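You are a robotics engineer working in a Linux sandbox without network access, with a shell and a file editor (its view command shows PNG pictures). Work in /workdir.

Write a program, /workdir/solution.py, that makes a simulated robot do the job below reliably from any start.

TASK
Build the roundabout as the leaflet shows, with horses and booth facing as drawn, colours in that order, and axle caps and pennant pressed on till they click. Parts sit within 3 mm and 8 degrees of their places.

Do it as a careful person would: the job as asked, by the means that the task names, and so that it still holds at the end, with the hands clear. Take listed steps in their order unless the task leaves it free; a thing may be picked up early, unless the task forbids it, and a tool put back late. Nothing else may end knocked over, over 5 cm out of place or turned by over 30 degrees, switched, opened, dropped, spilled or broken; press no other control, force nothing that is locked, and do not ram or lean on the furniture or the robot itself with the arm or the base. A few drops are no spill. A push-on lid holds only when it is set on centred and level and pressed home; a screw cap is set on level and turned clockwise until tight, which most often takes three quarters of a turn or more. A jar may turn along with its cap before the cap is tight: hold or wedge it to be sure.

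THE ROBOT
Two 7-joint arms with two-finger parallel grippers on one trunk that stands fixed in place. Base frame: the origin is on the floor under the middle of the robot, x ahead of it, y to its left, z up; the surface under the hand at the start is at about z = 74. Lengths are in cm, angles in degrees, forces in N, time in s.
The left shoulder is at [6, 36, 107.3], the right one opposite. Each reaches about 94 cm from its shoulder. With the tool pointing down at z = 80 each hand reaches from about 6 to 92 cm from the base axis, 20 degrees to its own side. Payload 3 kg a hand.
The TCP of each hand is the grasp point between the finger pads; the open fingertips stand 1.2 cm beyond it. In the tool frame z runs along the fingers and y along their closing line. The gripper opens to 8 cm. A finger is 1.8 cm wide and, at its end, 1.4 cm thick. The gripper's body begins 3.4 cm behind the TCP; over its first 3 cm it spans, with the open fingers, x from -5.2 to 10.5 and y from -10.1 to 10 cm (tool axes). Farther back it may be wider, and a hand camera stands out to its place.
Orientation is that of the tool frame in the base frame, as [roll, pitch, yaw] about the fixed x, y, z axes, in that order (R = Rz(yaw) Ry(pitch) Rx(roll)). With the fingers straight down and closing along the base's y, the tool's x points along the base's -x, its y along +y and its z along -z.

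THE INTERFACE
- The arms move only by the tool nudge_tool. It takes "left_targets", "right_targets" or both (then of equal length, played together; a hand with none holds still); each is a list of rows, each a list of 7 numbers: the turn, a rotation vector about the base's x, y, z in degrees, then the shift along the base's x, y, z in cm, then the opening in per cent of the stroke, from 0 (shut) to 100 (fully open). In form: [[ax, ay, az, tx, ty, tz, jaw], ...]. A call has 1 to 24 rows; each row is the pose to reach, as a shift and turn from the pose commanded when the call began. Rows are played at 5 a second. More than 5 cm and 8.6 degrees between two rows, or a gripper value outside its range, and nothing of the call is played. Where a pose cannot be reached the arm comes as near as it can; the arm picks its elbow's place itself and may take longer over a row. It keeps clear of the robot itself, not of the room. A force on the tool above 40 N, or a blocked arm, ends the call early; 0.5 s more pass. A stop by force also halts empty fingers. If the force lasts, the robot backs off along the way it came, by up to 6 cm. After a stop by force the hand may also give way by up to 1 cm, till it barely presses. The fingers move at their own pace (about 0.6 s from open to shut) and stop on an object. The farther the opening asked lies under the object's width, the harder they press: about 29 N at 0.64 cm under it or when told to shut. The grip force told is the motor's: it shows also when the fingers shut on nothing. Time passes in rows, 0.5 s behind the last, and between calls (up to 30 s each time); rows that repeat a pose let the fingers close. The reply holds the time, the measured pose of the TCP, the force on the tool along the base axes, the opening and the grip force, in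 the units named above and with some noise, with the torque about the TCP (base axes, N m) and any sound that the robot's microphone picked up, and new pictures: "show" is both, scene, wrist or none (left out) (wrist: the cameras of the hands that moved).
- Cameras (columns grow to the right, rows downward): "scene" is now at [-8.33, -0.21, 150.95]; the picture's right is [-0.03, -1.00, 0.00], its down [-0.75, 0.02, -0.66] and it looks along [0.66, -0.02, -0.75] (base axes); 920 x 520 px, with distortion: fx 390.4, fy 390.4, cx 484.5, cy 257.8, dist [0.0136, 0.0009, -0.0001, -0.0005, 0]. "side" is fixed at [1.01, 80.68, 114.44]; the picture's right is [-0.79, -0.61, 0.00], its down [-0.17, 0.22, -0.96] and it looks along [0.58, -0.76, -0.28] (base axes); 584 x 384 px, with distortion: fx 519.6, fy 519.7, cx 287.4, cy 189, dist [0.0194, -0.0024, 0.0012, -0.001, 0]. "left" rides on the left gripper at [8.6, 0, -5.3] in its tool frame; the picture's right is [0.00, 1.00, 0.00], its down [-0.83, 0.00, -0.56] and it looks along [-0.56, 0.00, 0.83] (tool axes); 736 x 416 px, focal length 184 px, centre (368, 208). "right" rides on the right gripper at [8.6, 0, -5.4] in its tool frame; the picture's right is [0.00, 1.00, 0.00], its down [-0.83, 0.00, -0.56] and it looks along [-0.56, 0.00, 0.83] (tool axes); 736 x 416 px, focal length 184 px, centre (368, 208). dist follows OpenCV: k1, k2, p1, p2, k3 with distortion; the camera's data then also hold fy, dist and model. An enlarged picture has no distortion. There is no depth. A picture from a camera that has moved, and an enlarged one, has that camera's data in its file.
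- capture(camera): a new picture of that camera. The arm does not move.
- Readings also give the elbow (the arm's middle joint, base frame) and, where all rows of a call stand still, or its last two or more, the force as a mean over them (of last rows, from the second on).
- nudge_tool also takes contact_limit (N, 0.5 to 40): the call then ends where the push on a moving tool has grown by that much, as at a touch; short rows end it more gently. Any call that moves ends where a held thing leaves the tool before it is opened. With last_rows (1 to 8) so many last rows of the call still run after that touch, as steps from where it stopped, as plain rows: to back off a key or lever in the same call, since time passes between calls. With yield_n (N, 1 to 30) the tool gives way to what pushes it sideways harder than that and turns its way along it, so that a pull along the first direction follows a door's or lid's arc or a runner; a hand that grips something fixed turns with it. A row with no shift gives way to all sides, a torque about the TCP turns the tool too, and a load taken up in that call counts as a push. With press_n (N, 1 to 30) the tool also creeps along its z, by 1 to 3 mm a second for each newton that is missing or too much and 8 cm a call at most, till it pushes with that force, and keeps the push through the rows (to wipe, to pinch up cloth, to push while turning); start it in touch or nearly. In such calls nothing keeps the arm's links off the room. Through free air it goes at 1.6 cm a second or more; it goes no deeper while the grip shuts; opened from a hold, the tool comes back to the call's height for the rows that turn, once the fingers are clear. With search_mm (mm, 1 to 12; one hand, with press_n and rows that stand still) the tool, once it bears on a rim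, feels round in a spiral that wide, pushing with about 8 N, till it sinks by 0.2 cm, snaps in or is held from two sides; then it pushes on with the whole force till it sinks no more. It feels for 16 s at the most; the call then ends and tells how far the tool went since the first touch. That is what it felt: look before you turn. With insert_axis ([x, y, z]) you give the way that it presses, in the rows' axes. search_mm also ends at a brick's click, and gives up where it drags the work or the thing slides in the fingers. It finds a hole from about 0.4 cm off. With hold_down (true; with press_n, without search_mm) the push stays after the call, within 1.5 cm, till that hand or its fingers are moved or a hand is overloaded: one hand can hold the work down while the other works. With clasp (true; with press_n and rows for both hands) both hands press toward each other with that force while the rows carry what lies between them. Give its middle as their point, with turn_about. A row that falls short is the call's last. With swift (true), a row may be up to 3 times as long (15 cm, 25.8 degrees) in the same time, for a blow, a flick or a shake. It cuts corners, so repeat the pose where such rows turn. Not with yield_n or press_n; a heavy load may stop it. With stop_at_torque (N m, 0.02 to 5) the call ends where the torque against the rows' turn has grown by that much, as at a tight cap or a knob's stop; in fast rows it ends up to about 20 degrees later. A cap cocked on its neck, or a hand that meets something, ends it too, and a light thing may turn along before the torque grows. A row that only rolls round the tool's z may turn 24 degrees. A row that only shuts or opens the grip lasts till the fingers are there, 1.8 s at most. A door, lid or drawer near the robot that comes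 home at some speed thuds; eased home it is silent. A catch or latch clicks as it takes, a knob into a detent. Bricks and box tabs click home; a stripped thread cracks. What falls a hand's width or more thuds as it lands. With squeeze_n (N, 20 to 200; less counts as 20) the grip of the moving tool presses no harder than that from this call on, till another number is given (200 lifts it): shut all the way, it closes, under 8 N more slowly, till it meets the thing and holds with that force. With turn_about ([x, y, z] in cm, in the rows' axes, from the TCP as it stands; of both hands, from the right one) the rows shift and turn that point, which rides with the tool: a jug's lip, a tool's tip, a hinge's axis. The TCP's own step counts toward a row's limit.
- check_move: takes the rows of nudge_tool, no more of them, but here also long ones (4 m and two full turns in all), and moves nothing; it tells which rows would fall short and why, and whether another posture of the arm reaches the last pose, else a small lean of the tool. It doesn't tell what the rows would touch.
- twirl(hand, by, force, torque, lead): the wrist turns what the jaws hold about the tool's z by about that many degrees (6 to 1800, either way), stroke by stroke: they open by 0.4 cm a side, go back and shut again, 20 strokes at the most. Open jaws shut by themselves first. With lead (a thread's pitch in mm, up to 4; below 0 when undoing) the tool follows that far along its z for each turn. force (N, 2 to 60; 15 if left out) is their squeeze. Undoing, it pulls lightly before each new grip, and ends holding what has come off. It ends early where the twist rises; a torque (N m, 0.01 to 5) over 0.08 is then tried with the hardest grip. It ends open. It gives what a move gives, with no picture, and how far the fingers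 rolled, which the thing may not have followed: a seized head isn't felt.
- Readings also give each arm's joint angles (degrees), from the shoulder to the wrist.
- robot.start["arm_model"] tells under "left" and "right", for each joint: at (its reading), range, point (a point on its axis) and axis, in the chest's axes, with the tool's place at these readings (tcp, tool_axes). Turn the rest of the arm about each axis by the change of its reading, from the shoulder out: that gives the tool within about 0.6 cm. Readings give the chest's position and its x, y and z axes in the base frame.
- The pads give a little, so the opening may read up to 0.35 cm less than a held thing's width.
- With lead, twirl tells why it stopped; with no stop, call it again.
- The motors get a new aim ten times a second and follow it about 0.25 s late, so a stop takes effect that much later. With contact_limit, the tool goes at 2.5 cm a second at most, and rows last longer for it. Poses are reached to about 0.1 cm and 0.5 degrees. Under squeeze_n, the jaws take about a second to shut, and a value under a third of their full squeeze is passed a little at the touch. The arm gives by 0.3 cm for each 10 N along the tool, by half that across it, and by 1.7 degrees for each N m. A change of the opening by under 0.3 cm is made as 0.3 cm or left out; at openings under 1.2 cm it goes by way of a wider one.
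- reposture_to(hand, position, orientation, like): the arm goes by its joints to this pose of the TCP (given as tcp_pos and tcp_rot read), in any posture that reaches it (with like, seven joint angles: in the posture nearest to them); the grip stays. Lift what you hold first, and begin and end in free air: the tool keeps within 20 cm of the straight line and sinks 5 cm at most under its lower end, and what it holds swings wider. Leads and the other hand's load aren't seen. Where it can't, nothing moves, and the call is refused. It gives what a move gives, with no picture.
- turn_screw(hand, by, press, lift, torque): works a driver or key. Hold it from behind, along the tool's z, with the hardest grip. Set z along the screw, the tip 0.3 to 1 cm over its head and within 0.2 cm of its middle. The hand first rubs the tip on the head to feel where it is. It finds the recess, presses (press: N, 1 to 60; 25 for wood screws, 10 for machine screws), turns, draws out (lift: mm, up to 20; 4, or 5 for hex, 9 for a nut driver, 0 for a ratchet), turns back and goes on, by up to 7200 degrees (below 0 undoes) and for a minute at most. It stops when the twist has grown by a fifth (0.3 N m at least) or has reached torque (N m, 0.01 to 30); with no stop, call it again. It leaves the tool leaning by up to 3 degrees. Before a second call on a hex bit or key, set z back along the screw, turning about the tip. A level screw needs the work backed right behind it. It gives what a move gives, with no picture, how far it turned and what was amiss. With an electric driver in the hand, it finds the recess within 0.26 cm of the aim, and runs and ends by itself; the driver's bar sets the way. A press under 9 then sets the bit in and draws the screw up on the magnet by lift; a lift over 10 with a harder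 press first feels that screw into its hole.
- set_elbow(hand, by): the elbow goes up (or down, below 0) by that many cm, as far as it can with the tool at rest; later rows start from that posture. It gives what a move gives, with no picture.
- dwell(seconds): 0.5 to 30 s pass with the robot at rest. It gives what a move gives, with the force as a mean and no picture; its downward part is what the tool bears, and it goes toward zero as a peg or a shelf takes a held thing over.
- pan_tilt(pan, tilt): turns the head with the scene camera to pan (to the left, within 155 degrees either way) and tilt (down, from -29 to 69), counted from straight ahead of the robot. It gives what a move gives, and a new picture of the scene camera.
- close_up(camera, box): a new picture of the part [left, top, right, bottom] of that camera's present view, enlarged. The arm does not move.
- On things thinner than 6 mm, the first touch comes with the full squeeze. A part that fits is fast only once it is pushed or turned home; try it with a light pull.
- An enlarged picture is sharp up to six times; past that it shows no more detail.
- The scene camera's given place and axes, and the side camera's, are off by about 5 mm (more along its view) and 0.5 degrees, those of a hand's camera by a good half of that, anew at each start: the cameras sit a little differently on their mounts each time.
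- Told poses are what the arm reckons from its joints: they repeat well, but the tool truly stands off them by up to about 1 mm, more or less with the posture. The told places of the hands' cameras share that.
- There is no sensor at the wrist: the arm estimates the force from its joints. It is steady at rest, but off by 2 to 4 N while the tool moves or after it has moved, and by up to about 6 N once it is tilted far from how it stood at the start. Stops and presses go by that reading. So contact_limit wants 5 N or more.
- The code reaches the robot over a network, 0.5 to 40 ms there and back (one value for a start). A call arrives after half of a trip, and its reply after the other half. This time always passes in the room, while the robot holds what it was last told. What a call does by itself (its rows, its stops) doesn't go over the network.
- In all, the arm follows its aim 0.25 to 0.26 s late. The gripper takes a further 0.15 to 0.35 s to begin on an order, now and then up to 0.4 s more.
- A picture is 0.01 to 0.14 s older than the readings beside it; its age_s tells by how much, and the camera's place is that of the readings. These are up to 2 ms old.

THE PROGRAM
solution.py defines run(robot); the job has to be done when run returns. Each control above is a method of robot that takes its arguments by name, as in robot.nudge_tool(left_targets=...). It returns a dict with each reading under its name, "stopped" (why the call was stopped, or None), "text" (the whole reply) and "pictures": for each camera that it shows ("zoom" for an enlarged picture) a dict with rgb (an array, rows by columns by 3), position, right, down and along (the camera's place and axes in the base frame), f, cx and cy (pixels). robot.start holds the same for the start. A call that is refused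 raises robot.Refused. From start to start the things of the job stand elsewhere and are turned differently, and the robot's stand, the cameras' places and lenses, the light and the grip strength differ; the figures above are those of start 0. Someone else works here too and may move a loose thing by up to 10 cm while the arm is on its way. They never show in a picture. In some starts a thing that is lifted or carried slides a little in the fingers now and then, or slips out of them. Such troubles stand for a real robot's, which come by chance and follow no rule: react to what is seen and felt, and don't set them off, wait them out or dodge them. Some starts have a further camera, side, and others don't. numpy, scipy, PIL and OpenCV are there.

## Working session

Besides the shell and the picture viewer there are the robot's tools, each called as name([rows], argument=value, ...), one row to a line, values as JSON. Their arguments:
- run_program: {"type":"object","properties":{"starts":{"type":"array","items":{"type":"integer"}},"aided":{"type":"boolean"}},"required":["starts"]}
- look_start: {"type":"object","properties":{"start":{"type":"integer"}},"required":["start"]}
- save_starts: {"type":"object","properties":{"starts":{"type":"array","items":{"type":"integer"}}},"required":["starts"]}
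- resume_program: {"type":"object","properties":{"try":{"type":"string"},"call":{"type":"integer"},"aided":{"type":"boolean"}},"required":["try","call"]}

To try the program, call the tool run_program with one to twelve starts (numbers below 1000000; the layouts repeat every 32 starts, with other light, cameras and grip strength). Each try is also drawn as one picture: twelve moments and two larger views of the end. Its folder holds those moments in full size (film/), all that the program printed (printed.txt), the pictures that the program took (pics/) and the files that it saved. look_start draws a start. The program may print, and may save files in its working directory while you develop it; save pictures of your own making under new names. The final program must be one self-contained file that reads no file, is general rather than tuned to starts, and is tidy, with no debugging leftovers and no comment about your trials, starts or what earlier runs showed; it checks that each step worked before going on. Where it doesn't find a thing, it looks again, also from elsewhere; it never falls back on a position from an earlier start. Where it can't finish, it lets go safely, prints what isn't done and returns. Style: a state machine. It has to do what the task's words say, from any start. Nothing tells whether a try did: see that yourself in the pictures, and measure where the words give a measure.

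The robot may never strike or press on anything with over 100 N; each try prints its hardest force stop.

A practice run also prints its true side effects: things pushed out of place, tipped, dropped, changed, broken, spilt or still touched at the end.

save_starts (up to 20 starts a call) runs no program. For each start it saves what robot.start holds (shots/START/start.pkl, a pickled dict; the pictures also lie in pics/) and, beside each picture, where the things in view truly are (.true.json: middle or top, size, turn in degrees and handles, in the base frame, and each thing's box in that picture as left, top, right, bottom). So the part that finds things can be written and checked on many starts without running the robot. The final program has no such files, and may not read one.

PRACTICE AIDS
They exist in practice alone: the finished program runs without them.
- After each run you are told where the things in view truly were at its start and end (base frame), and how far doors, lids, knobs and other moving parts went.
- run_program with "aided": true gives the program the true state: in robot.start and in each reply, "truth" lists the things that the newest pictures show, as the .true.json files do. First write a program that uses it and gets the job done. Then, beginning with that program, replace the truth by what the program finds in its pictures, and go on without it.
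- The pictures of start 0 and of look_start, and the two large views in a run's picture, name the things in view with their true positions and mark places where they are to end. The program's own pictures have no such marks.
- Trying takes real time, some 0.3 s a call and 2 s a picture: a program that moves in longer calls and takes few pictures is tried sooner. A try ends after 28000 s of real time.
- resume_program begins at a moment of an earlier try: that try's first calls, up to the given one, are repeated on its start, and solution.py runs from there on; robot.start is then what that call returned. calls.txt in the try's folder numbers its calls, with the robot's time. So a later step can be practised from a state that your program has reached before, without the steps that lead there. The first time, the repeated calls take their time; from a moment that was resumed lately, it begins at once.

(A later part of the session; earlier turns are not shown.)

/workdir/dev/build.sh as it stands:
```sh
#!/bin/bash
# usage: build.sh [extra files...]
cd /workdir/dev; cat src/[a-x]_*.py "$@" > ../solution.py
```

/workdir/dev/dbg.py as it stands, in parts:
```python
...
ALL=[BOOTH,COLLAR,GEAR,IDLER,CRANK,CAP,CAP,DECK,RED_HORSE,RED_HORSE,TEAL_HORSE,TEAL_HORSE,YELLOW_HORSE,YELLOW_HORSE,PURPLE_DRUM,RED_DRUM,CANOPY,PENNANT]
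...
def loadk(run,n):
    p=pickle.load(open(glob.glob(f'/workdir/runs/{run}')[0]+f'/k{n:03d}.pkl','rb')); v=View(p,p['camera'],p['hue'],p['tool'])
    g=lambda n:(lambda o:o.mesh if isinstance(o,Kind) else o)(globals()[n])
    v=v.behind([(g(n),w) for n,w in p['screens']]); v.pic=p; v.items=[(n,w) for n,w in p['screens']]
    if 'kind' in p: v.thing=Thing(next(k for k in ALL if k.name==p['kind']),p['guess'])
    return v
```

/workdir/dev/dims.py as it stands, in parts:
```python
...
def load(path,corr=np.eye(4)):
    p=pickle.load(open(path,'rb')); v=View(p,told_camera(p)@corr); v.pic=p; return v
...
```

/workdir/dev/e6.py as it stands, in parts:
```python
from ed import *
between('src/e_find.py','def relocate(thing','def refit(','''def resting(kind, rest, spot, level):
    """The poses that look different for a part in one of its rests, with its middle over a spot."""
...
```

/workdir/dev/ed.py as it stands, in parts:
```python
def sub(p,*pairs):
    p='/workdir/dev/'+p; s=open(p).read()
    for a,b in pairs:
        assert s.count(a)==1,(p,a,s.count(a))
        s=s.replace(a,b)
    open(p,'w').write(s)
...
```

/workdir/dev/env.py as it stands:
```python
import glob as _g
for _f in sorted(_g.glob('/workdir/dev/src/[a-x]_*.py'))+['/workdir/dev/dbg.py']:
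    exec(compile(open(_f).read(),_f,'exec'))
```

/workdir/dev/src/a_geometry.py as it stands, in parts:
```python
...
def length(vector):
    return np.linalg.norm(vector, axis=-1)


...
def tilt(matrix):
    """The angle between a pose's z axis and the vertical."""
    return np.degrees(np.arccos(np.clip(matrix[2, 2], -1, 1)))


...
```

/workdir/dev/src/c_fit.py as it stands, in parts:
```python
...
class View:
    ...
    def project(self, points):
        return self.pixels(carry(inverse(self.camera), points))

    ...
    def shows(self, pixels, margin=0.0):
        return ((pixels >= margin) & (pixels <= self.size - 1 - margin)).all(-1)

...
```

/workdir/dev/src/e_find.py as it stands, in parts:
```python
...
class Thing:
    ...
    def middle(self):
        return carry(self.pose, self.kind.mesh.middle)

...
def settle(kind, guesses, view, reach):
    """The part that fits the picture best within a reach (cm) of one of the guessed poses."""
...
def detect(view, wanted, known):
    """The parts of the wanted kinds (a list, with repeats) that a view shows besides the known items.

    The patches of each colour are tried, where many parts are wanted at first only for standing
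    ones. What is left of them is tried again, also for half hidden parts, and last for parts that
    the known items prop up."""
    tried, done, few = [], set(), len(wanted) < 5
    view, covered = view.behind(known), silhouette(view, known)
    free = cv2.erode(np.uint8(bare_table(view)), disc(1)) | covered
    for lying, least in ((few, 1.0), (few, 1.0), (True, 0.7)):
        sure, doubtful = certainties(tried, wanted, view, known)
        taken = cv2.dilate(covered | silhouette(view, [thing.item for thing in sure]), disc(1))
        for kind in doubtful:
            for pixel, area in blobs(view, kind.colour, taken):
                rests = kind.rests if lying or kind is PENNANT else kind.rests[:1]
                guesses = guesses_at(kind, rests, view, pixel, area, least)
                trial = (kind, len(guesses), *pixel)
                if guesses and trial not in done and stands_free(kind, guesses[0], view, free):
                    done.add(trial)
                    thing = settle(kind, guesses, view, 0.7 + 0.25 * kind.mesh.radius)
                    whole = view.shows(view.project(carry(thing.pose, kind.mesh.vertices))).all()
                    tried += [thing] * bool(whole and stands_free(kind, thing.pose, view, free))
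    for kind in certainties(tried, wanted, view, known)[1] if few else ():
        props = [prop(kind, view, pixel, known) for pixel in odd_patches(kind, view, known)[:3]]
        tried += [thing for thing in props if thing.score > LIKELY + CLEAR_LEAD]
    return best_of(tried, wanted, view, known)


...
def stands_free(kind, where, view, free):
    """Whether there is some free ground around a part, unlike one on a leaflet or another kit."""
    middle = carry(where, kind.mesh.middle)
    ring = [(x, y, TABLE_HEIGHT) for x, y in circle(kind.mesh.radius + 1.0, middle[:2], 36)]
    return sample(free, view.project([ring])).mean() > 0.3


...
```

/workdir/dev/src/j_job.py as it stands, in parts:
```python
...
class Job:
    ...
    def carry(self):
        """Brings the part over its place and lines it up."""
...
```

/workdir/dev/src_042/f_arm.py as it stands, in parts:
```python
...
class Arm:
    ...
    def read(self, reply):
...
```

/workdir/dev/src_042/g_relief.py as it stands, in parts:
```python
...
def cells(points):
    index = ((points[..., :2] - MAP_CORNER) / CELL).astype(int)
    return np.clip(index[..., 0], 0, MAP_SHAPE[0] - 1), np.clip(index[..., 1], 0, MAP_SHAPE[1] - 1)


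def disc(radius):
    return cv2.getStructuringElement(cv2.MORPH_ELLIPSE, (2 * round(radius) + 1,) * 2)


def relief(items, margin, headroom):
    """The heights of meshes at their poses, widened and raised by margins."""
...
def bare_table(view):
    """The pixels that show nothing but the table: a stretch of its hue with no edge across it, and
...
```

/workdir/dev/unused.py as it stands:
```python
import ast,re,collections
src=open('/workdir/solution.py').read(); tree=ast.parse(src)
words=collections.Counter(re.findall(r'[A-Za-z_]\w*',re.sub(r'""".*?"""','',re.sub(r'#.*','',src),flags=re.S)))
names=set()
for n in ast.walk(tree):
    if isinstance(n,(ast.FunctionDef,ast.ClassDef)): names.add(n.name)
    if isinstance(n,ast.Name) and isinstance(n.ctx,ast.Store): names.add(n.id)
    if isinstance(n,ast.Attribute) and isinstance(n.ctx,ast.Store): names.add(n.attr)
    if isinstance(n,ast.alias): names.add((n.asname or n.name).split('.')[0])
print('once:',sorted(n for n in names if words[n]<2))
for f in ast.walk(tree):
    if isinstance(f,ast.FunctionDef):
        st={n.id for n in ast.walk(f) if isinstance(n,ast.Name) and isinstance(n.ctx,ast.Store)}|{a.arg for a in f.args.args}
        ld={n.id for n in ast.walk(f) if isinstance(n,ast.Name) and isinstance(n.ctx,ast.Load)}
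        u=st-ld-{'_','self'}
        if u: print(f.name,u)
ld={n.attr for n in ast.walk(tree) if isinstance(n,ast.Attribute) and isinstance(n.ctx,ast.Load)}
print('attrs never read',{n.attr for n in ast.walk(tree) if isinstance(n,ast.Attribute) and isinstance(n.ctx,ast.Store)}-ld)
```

```bash
cd /workdir/dev; cat /tmp/bash_jobs.1000/1202e5255f7a/stdout; python - <<'E'
from env import *
A,B=(pickle.load(open(f't78_{s}_later.pkl','rb')) for s in ('src_042','src'))
f=lambda th:[(x[0],x[1].round(1).tolist(),round(float(x[2]),2),round(x[3]),*['P']*x[5]) for x in th]
n=0
for a,b in zip(A,B):
    if not a: continue
    n+=1
    same=len(a[3])==len(b[3]) and all(length(x[1]-y[1])<.4 and abs(x[3]-y[3])<15 for x,y in zip(a[3],b[3]))
    if not same:
        L=open(f'../runs/{a[0]}/log.txt').read(); i=L.index(f'#{a[1]} detect'); tr=[l.strip()[6:70] for l in L[:i].split('\n') if 'TRUTH' in l][-1:]
        print(a[0],a[1],'OLD',f(a[3]),'NEW',f(b[3]),tr)
print(n,sum(a[4] for a in A if a),sum(b[4] for b in B if b),max(b[4] for b in B if b))
E
```

```text
212
real	8m58.374s
212
real	9m15.753s
036_start77 87 OLD [('teal horse', [68.9, 13.9, 77.8], 0.74, 2, 'P')] NEW [('teal horse', [70.9, 14.4, 75.9], 0.75, 0)] ['call 454: teal horse at [68.7 14.  77.9] unknown']
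035_start37 123 OLD [] NEW [('red drum', [89.0, 9.2, 75.2], 0.58, 90)] ['call 627: red striped drum at [69.5  6.1 80.5] unknown']
032_start13 45 OLD [] NEW [('large gear', [69.4, 4.7, 75.5], 0.56, 142)] ['call 298: pay booth at [69.9 -6.7 78.1] unknown']
029_start19 7 OLD [('axle cap', [75.3, 8.9, 74.4], 0.73, 0, 'P')] NEW [('axle cap', [75.0, 8.8, 74.6], 0.78, 90)] []
028_start12 62 OLD [('red horse', [87.5, 55.9, 75.4], 0.62, 158)] NEW [] ['call 327: red horse at [77.1  9.2 75.6] unknown']
028_start11 56 OLD [('red horse', [74.6, 4.4, 75.6], 0.75, 86)] NEW [('red horse', [76.0, 6.2, 75.9], 0.78, 0)] ['call 310: red horse at [76.1  6.2 75.9] unknown']
211 1081.4960983770004 1045.1039794510004 37.071367020000025
```

```bash
cd /workdir/dev; python - <<'E'
from ed import *
sub('src/e_find.py',
('''    free = cv2.erode(np.uint8(bare_table(view)), disc(1)) | covered
''','''    free, occupied = cv2.erode(np.uint8(bare_table(view)), disc(1)) | covered, relief(known, 0.1, 0) > 0
'''),
('''                    tried += [thing] * bool(whole and stands_free(kind, thing.pose, view, free))
''','''                    if whole and stands_free(kind, thing.pose, view, free) and not occupied[cells(thing.middle)]:
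                        tried.append(thing)
'''))
E
sed -n '/^def detect/,/^def certainties/p' src/e_find.py; cat > t81.py <<'E'
from env import *
for r,n in (('036_start77',87),('032_start13',45),('029_start19',7),('028_start11',56)):
    v=loadk(r,n); known=[((lambda o:o.mesh if isinstance(o,Kind) else o)(globals()[m]),w) for m,w in v.items]; v.screens=[]
    th=detect(v,[next(k for k in ALL if k.name==w) for w in v.pic['wanted']],known)
    print(r,[(t.kind.name,t.middle.round(1),round(float(t.score),2),round(tilt(t.pose)),t.propped) for t in th])
E
python t81.py; ./build.sh x_dev.py; awk 'length>120' src/*; python unused.py
```

```text
def detect(view, wanted, known):
    """The parts of the wanted kinds (a list, with repeats) that a view shows besides the known items.

    The patches of each colour are tried, where many parts are wanted at first only for standing
    ones. What is left of them is tried again, also for half hidden parts, and last for parts that
    the known items prop up."""
    tried, done, few = [], set(), len(wanted) < 5
    view, covered = view.behind(known), silhouette(view, known)
    free, occupied = cv2.erode(np.uint8(bare_table(view)), disc(1)) | covered, relief(known, 0.1, 0) > 0
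    for lying, least in ((few, 1.0), (few, 1.0), (True, 0.7)):
        sure, doubtful = certainties(tried, wanted, view, known)
        taken = cv2.dilate(covered | silhouette(view, [thing.item for thing in sure]), disc(1))
        for kind in doubtful:
            for pixel, area in blobs(view, kind.colour, taken):
                rests = kind.rests if lying or kind is PENNANT else kind.rests[:1]
                guesses = guesses_at(kind, rests, view, pixel, area, least)
                trial = (kind, len(guesses), *pixel)
                if guesses and trial not in done and stands_free(kind, guesses[0], view, free):
                    done.add(trial)
                    thing = settle(kind, guesses, view, 0.7 + 0.25 * kind.mesh.radius)
                    whole = view.shows(view.project(carry(thing.pose, kind.mesh.vertices))).all()
                    if whole and stands_free(kind, thing.pose, view, free) and not occupied[cells(thing.middle)]:
                        tried.append(thing)
    for kind in certainties(tried, wanted, view, known)[1] if few else ():
        props = [prop(kind, view, pixel, known) for pixel in odd_patches(kind, view, known)[:3]]
        tried += [thing for thing in props if thing.score > LIKELY + CLEAR_LEAD]
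    return best_of(tried, wanted, view, known)


def certainties(things, wanted, view, known):
036_start77 [('teal horse', array([70.9, 14.4, 75.9]), 0.75, 0, False)]
032_start13 []
029_start19 [('axle cap', array([75. ,  8.8, 74.6]), 0.78, 90, False)]
028_start11 [('red horse', array([76. ,  6.2, 75.9]), 0.78, 0, False)]
once: ['__getattr__', '__getitem__', 'examine', 'find_model', 'recover', 'retreat', 'sc', 'shift_model']
attrs never read set()
```

```bash
cd /workdir/dev; python - <<'E'
from ed import *
sub('src/e_find.py',
('''    free, occupied = cv2.erode(np.uint8(bare_table(view)), disc(1)) | covered, relief(known, 0.1, 0) > 0
''','''    free, occupied = cv2.erode(np.uint8(bare_table(view)), disc(1)) | covered, relief(known, 0.1, 0) > 0

    def plausible(thing):
        points = carry(thing.pose, thing.kind.mesh.points(0.5))
        return (view.shows(view.project(points)).all() and occupied[cells(points)].mean() < 0.2
                and stands_free(thing.kind, thing.pose, view, free))

'''),
('''                    thing = settle(kind, guesses, view, 0.7 + 0.25 * kind.mesh.radius)
                    whole = view.shows(view.project(carry(thing.pose, kind.mesh.vertices))).all()
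                    if whole and stands_free(kind, thing.pose, view, free) and not occupied[cells(thing.middle)]:
                        tried.append(thing)
''','''                    tried += filter(plausible, [settle(kind, guesses, view, 0.7 + 0.25 * kind.mesh.radius)])
'''))
E
python t81.py; ./build.sh x_dev.py; awk 'length>120' src/*
```

```text
036_start77 [('teal horse', array([68.9, 13.9, 77.8]), 0.74, 2, True)]
032_start13 []
029_start19 [('axle cap', array([75. ,  8.8, 74.6]), 0.78, 90, False)]
028_start11 [('red horse', array([76. ,  6.2, 75.9]), 0.78, 0, False)]
```

run_program(starts=[920402,725786,12,49,60,34], aided=true)

```text
start 920402: the program ran to its end; ended at 922 s after 595 calls; force stops 0; side effects: none; picture: runs/043_start920402/film.png
truly, at the start (base frame, cm): thrust collar middle [69.8, 34.6, 74.4], turned -103.0 degrees; large gear middle [53.0, 16.0, 75.2], turned -61.0 degrees; idler gear middle [83.5, -6.2, 74.5], turned -80.0 degrees; red crank wheel middle [58.9, -8.7, 75.5], turned -94.0 degrees; pay booth middle [62.1, 16.5, 76.1], turned 10.0 degrees; roundabout deck middle [73.2, 24.4, 75.0], turned 87.0 degrees; red horse middle [53.1, -16.3, 75.9], turned -157.0 degrees; teal horse middle [57.9, -18.0, 75.9], turned -100.0 degrees; yellow horse middle [73.7, -12.2, 75.9], turned 84.0 degrees; red horse middle [83.8, 21.5, 75.9], turned -90.0 degrees; teal horse middle [64.0, 8.1, 75.9], turned 164.0 degrees; yellow horse middle [89.3, -34.1, 75.9], turned -37.0 degrees; purple striped drum middle [72.1, -23.6, 75.1], turned 18.0 degrees; red striped drum middle [82.6, -12.3, 75.1], turned 125.0 degrees; striped canopy middle [78.2, -38.0, 75.3], turned 110.0 degrees; axle cap middle [77.9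, -14.8, 74.5], turned -21.0 degrees
truly, at the end (base frame, cm): thrust collar middle [74.7, 8.0, 76.4], turned -118.0 degrees; large gear middle [74.7, 8.0, 78.0], turned 150.0 degrees; idler gear middle [74.7, 2.5, 77.3], turned -90.0 degrees; red crank wheel middle [74.7, -0.6, 78.3], turned -90.0 degrees; pay booth middle [79.1, -0.3, 78.1], turned -90.0 degrees; roundabout deck middle [74.7, 8.0, 80.2], turned 31.0 degrees; red horse middle [79.3, 8.1, 81.3], turned 91.0 degrees; teal horse middle [72.5, 3.9, 81.3], turned -29.0 degrees; yellow horse middle [77.1, 4.1, 81.3], turned 31.0 degrees; red horse middle [70.1, 7.9, 81.3], turned -89.0 degrees; teal horse middle [76.9, 12.1, 81.3], turned 150.0 degrees; yellow horse middle [72.3, 11.9, 81.3], turned -149.0 degrees; purple striped drum middle [74.7, 8.0, 82.3], turned 150.0 degrees; red striped drum middle [74.7, 8.0, 84.5], turned 150.0 degrees; striped canopy middle [74.7, 8.0, 86.9], turned -135.0 degrees; axle cap middle [74.7, 2.5, 78.5], turned 8.0 degrees
The roundabout is built.

start 725786: the program ran to its end; ended at 1017 s after 637 calls; force stops 0; side effects: none; picture: runs/043_start725786/film.png
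truly, at the start (base frame, cm): thrust collar middle [69.8, 20.0, 74.4], turned -2.0 degrees; large gear middle [56.7, 19.6, 75.2], turned 2.0 degrees; idler gear middle [54.5, 0.9, 74.5], turned 119.0 degrees; red crank wheel middle [79.7, -11.4, 75.5], turned 26.0 degrees; pay booth middle [60.2, -35.9, 76.1], turned 18.0 degrees; roundabout deck middle [77.7, 31.5, 75.0], turned -19.0 degrees; red horse middle [84.6, 6.8, 75.9], turned 101.0 degrees; teal horse middle [78.2, -34.5, 75.9], turned 130.0 degrees; yellow horse middle [48.3, -3.6, 75.9], turned -96.0 degrees; red horse middle [79.4, -6.5, 75.9], turned 3.0 degrees; teal horse middle [48.5, 7.2, 75.9], turned 19.0 degrees; yellow horse middle [56.7, -14.8, 75.9], turned -112.0 degrees; purple striped drum middle [55.1, -28.7, 75.1], turned 145.0 degrees; red striped drum middle [86.0, -13.8, 75.1], turned 179.0 degrees; striped canopy middle [72.6, -23.7, 75.3], turned -113.0 degrees; axle cap middle [56.8, 6.9, 74.5], turned -154.0 degrees
truly, at the end (base frame, cm): thrust collar middle [69.7, 8.0, 76.4], turned 133.0 degrees; large gear middle [69.7, 8.0, 78.0], turned -150.0 degrees; idler gear middle [69.7, 2.5, 77.3], turned -92.0 degrees; red crank wheel middle [69.7, -0.6, 78.3], turned -90.0 degrees; pay booth middle [74.1, -0.3, 78.1], turned -90.0 degrees; roundabout deck middle [69.7, 8.1, 80.2], turned 90.0 degrees; red horse middle [74.3, 8.1, 81.3], turned 89.0 degrees; teal horse middle [72.0, 12.0, 81.3], turned 150.0 degrees; yellow horse middle [72.0, 4.1, 81.3], turned 30.0 degrees; red horse middle [65.1, 8.0, 81.3], turned -91.0 degrees; teal horse middle [67.5, 4.1, 81.3], turned -30.0 degrees; yellow horse middle [67.4, 12.0, 81.3], turned -150.0 degrees; purple striped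 drum middle [69.7, 8.1, 82.3], turned 30.0 degrees; red striped drum middle [69.7, 8.1, 84.5], turned -150.0 degrees; striped canopy middle [69.7, 8.0, 86.9], turned -1.0 degrees; axle cap middle [69.7, 2.5, 78.5], turned 131.0 degrees
The roundabout is built.

start 12: the program ran to its end; ended at 903 s after 577 calls; force stops 0; side effects: none; picture: runs/043_start12/film.png
truly, at the start (base frame, cm): thrust collar middle [50.5, 35.3, 74.4], turned 82.0 degrees; large gear middle [78.5, 17.4, 75.2], turned 9.0 degrees; idler gear middle [57.0, -9.8, 74.5], turned 152.0 degrees; red crank wheel middle [53.1, 14.0, 75.5], turned 159.0 degrees; pay booth middle [61.1, -26.4, 76.1], turned 30.0 degrees; roundabout deck middle [71.8, 32.6, 75.0], turned -88.0 degrees; red horse middle [78.6, 9.1, 75.9], turned 171.0 degrees; teal horse middle [41.8, -18.5, 75.9], turned 160.0 degrees; yellow horse middle [73.7, -16.9, 75.9], turned 92.0 degrees; red horse middle [58.0, 21.4, 75.9], turned 159.0 degrees; teal horse middle [76.2, -2.2, 75.9], turned 52.0 degrees; yellow horse middle [49.4, 6.8, 75.9], turned -177.0 degrees; purple striped drum middle [75.9, -11.4, 75.1], turned 147.0 degrees; red striped drum middle [41.8, 8.4, 75.1], turned 107.0 degrees; striped canopy middle [81.6, -32.3, 75.3], turned 119.0 degrees; axle cap middle [49.6, 1.0, 74.5], turned 97.0 degrees
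truly, at the end (base frame, cm): thrust collar middle [64.7, 8.0, 76.4], turned -128.0 degrees; large gear middle [64.7, 8.0, 78.0], turned -90.0 degrees; idler gear middle [64.7, 2.5, 77.3], turned -94.0 degrees; red crank wheel middle [64.7, -0.6, 78.3], turned -90.0 degrees; pay booth middle [69.1, -0.3, 78.1], turned -90.0 degrees; roundabout deck middle [64.7, 8.0, 80.2], turned 31.0 degrees; red horse middle [60.1, 7.8, 81.3], turned -89.0 degrees; teal horse middle [66.9, 12.1, 81.3], turned 151.0 degrees; yellow horse middle [67.1, 4.0, 81.3], turned 31.0 degrees; red horse middle [69.3, 8.1, 81.3], turned 91.0 degrees; teal horse middle [62.5, 3.9, 81.3], turned -29.0 degrees; yellow horse middle [62.3, 12.0, 81.3], turned -149.0 degrees; purple striped drum middle [64.7, 8.0, 82.3], turned -90.0 degrees; red striped drum middle [64.7, 8.0, 84.5], turned 30.0 degrees; striped canopy middle [64.7, 8.0, 86.9], turned 135.0 degrees; axle cap middle [64.7, 2.5, 78.5], turned 112.0 degrees
The yellow horse slipped out of the fingers.
The roundabout is built.

start 49: the program ran to its end; ended at 1091 s after 726 calls; force stops 0; side effects: none; picture: runs/043_start49/film.png
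truly, at the start (base frame, cm): thrust collar middle [74.0, -5.2, 74.4], turned -74.0 degrees; large gear middle [52.5, 29.9, 75.2], turned 86.0 degrees; idler gear middle [56.1, -7.0, 74.5], turned -148.0 degrees; red crank wheel middle [76.5, 14.4, 75.5], turned -171.0 degrees; pay booth middle [55.1, 7.0, 76.1], turned -114.0 degrees; roundabout deck middle [72.9, 29.8, 75.0], turned 53.0 degrees; red horse middle [45.1, 14.1, 75.9], turned -76.0 degrees; teal horse middle [76.4, -12.9, 75.9], turned 155.0 degrees; yellow horse middle [41.4, -4.5, 75.9], turned 166.0 degrees; red horse middle [55.2, 0.9, 75.9], turned -63.0 degrees; teal horse middle [49.0, 1.6, 75.9], turned -65.0 degrees; yellow horse middle [64.0, -7.3, 75.9], turned 117.0 degrees; purple striped drum middle [42.8, -0.2, 75.1], turned -24.0 degrees; red striped drum middle [50.7, -24.6, 75.1], turned -26.0 degrees; striped canopy middle [72.5, -29.9, 75.3], turned -90.0 degrees; axle cap middle [69.0, -8.3, 74.5], turned 126.0 degrees
truly, at the end (base frame, cm): thrust collar middle [64.7, 8.0, 76.4], turned 11.0 degrees; large gear middle [64.7, 8.0, 78.0], turned 90.0 degrees; idler gear middle [64.7, 2.5, 77.3], turned 90.0 degrees; red crank wheel middle [64.7, -0.6, 78.3], turned -91.0 degrees; pay booth middle [69.1, -0.3, 78.1], turned -90.0 degrees; roundabout deck middle [64.7, 8.0, 80.2], turned -150.0 degrees; red horse middle [69.3, 8.1, 81.3], turned 90.0 degrees; teal horse middle [67.0, 12.0, 81.3], turned 149.0 degrees; yellow horse middle [67.0, 4.1, 81.3], turned 30.0 degrees; red horse middle [60.1, 8.0, 81.3], turned -90.0 degrees; teal horse middle [62.4, 4.1, 81.3], turned -30.0 degrees; yellow horse middle [62.4, 12.0, 81.3], turned -149.0 degrees; purple striped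 drum middle [64.7, 8.0, 82.3], turned -150.0 degrees; red striped drum middle [64.7, 8.0, 84.5], turned 150.0 degrees; striped canopy middle [64.7, 8.0, 86.9], turned -180.0 degrees; axle cap middle [64.7, -0.6, 78.5], turned 125.0 degrees
The idler gear slipped out of the fingers.
The idler gear slipped out of the fingers.
The yellow horse slipped out of the fingers.
The roundabout is built.

start 60: the program ran to its end; ended at 881 s after 558 calls; force stops 0; side effects: none; picture: runs/043_start60/film.png
truly, at the start (base frame, cm): thrust collar middle [58.3, 21.5, 74.4], turned 128.0 degrees; large gear middle [48.0, 27.3, 75.2], turned 89.0 degrees; idler gear middle [60.2, -15.3, 74.5], turned -54.0 degrees; red crank wheel middle [43.4, 3.3, 75.5], turned 161.0 degrees; pay booth middle [51.2, -16.5, 76.1], turned -176.0 degrees; roundabout deck middle [69.7, 26.8, 75.0], turned 14.0 degrees; red horse middle [79.9, -13.0, 75.9], turned 125.0 degrees; teal horse middle [66.5, -6.6, 75.9], turned -21.0 degrees; yellow horse middle [65.1, -26.7, 75.9], turned -100.0 degrees; red horse middle [78.3, -7.2, 75.9], turned -101.0 degrees; teal horse middle [53.5, 5.3, 75.9], turned -30.0 degrees; yellow horse middle [75.9, 11.9, 75.9], turned -112.0 degrees; purple striped drum middle [74.9, 7.0, 75.1], turned 142.0 degrees; red striped drum middle [73.1, -11.8, 75.1], turned 149.0 degrees; striped canopy middle [87.1, -33.7, 75.3], turned -136.0 degrees; axle cap middle [36.4, -11.7, 74.5], turned 67.0 degrees
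truly, at the end (base frame, cm): thrust collar middle [64.7, 8.1, 76.4], turned 38.0 degrees; large gear middle [64.7, 8.0, 78.0], turned -90.0 degrees; idler gear middle [64.7, 2.6, 77.3], turned 90.0 degrees; red crank wheel middle [64.7, -0.6, 78.3], turned -91.0 degrees; pay booth middle [69.1, -0.3, 78.1], turned -90.0 degrees; roundabout deck middle [64.7, 8.0, 80.2], turned 151.0 degrees; red horse middle [69.3, 8.1, 81.3], turned 91.0 degrees; teal horse middle [66.9, 12.0, 81.3], turned 151.0 degrees; yellow horse middle [67.1, 4.1, 81.3], turned 31.0 degrees; red horse middle [60.1, 7.9, 81.3], turned -89.0 degrees; teal horse middle [62.5, 3.9, 81.3], turned -29.0 degrees; yellow horse middle [62.3, 11.9, 81.3], turned -149.0 degrees; purple striped drum middle [64.7, 8.0, 82.3], turned 150.0 degrees; red striped drum middle [64.7, 8.1, 84.5], turned -30.0 degrees; striped canopy middle [64.7, 8.0, 86.9], turned 134.0 degrees; axle cap middle [64.7, 2.5, 78.5], turned -23.0 degrees
The roundabout is built.

start 34: the program ran to its end; ended at 956 s after 616 calls; force stops 0; side effects: none; picture: runs/043_start34/film.png
truly, at the start (base frame, cm): thrust collar middle [82.1, 9.2, 74.4], turned -109.0 degrees; large gear middle [61.9, 26.4, 75.2], turned -40.0 degrees; idler gear middle [48.1, -20.9, 74.5], turned -84.0 degrees; red crank wheel middle [69.1, -20.6, 75.5], turned -23.0 degrees; pay booth middle [76.9, -13.6, 76.1], turned 154.0 degrees; roundabout deck middle [77.3, 19.8, 75.0], turned 69.0 degrees; red horse middle [59.9, -11.0, 75.9], turned 25.0 degrees; teal horse middle [63.5, -26.0, 75.9], turned 175.0 degrees; yellow horse middle [92.8, -29.4, 75.9], turned 70.0 degrees; red horse middle [59.1, -35.6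, 75.9], turned 171.0 degrees; teal horse middle [58.8, 7.4, 75.9], turned 107.0 degrees; yellow horse middle [58.1, 0.6, 75.9], turned -102.0 degrees; purple striped drum middle [80.8, -21.4, 75.1], turned 71.0 degrees; red striped drum middle [54.6, -18.5, 75.1], turned 79.0 degrees; striped canopy middle [75.8, -38.1, 75.3], turned -71.0 degrees; axle cap middle [63.7, 14.1, 74.5], turned -35.0 degrees
truly, at the end (base frame, cm): thrust collar middle [69.7, 3.0, 76.4], turned -19.0 degrees; large gear middle [69.7, 3.1, 78.0], turned -90.0 degrees; idler gear middle [69.7, -2.5, 77.3], turned 180.0 degrees; red crank wheel middle [69.7, -5.6, 78.3], turned -90.0 degrees; pay booth middle [74.1, -5.3, 78.1], turned -91.0 degrees; roundabout deck middle [69.7, 3.0, 80.2], turned -150.0 degrees; red horse middle [65.1, 2.9, 81.3], turned -90.0 degrees; teal horse middle [67.4, -1.0, 81.3], turned -30.0 degrees; yellow horse middle [67.4, 7.0, 81.3], turned -150.0 degrees; red horse middle [74.3, 3.1, 81.3], turned 90.0 degrees; teal horse middle [72.0, 7.0, 81.3], turned 150.0 degrees; yellow horse middle [72.1, -0.9, 81.3], turned 30.0 degrees; purple striped drum middle [69.7, 3.1, 82.3], turned 90.0 degrees; red striped drum middle [69.7, 3.1, 84.5], turned -90.0 degrees; striped canopy middle [69.7, 3.1, 86.9], turned 90.0 degrees; axle cap middle [69.7, -5.6, 78.5], turned -6.0 degrees
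The roundabout is built.
```

```bash
cd /workdir/dev; ./build.sh; awk 'length>120' ../solution.py | head; python unused.py; wc -l ../solution.py; for f in /workdir/runs/043*/log.txt; do grep -o "[0-9]*MB" $f | sort -n | tail -1; done; free -m; nproc; df -h /workdir | tail -1
```

```text
once: ['__getitem__', 'check', 'examine', 'find_model', 'press', 'recover', 'rehearse', 'release', 'retreat', 'shift_model']
attrs never read set()
2427 ../solution.py
381MB
387MB
430MB
435MB
395MB
461MB
               total        used        free      shared  buff/cache   available
Mem:            3984         411        2871          13         968        3573
Swap:              0           0           0
2
/dev/vda        252G   20G   63G  24% /
```

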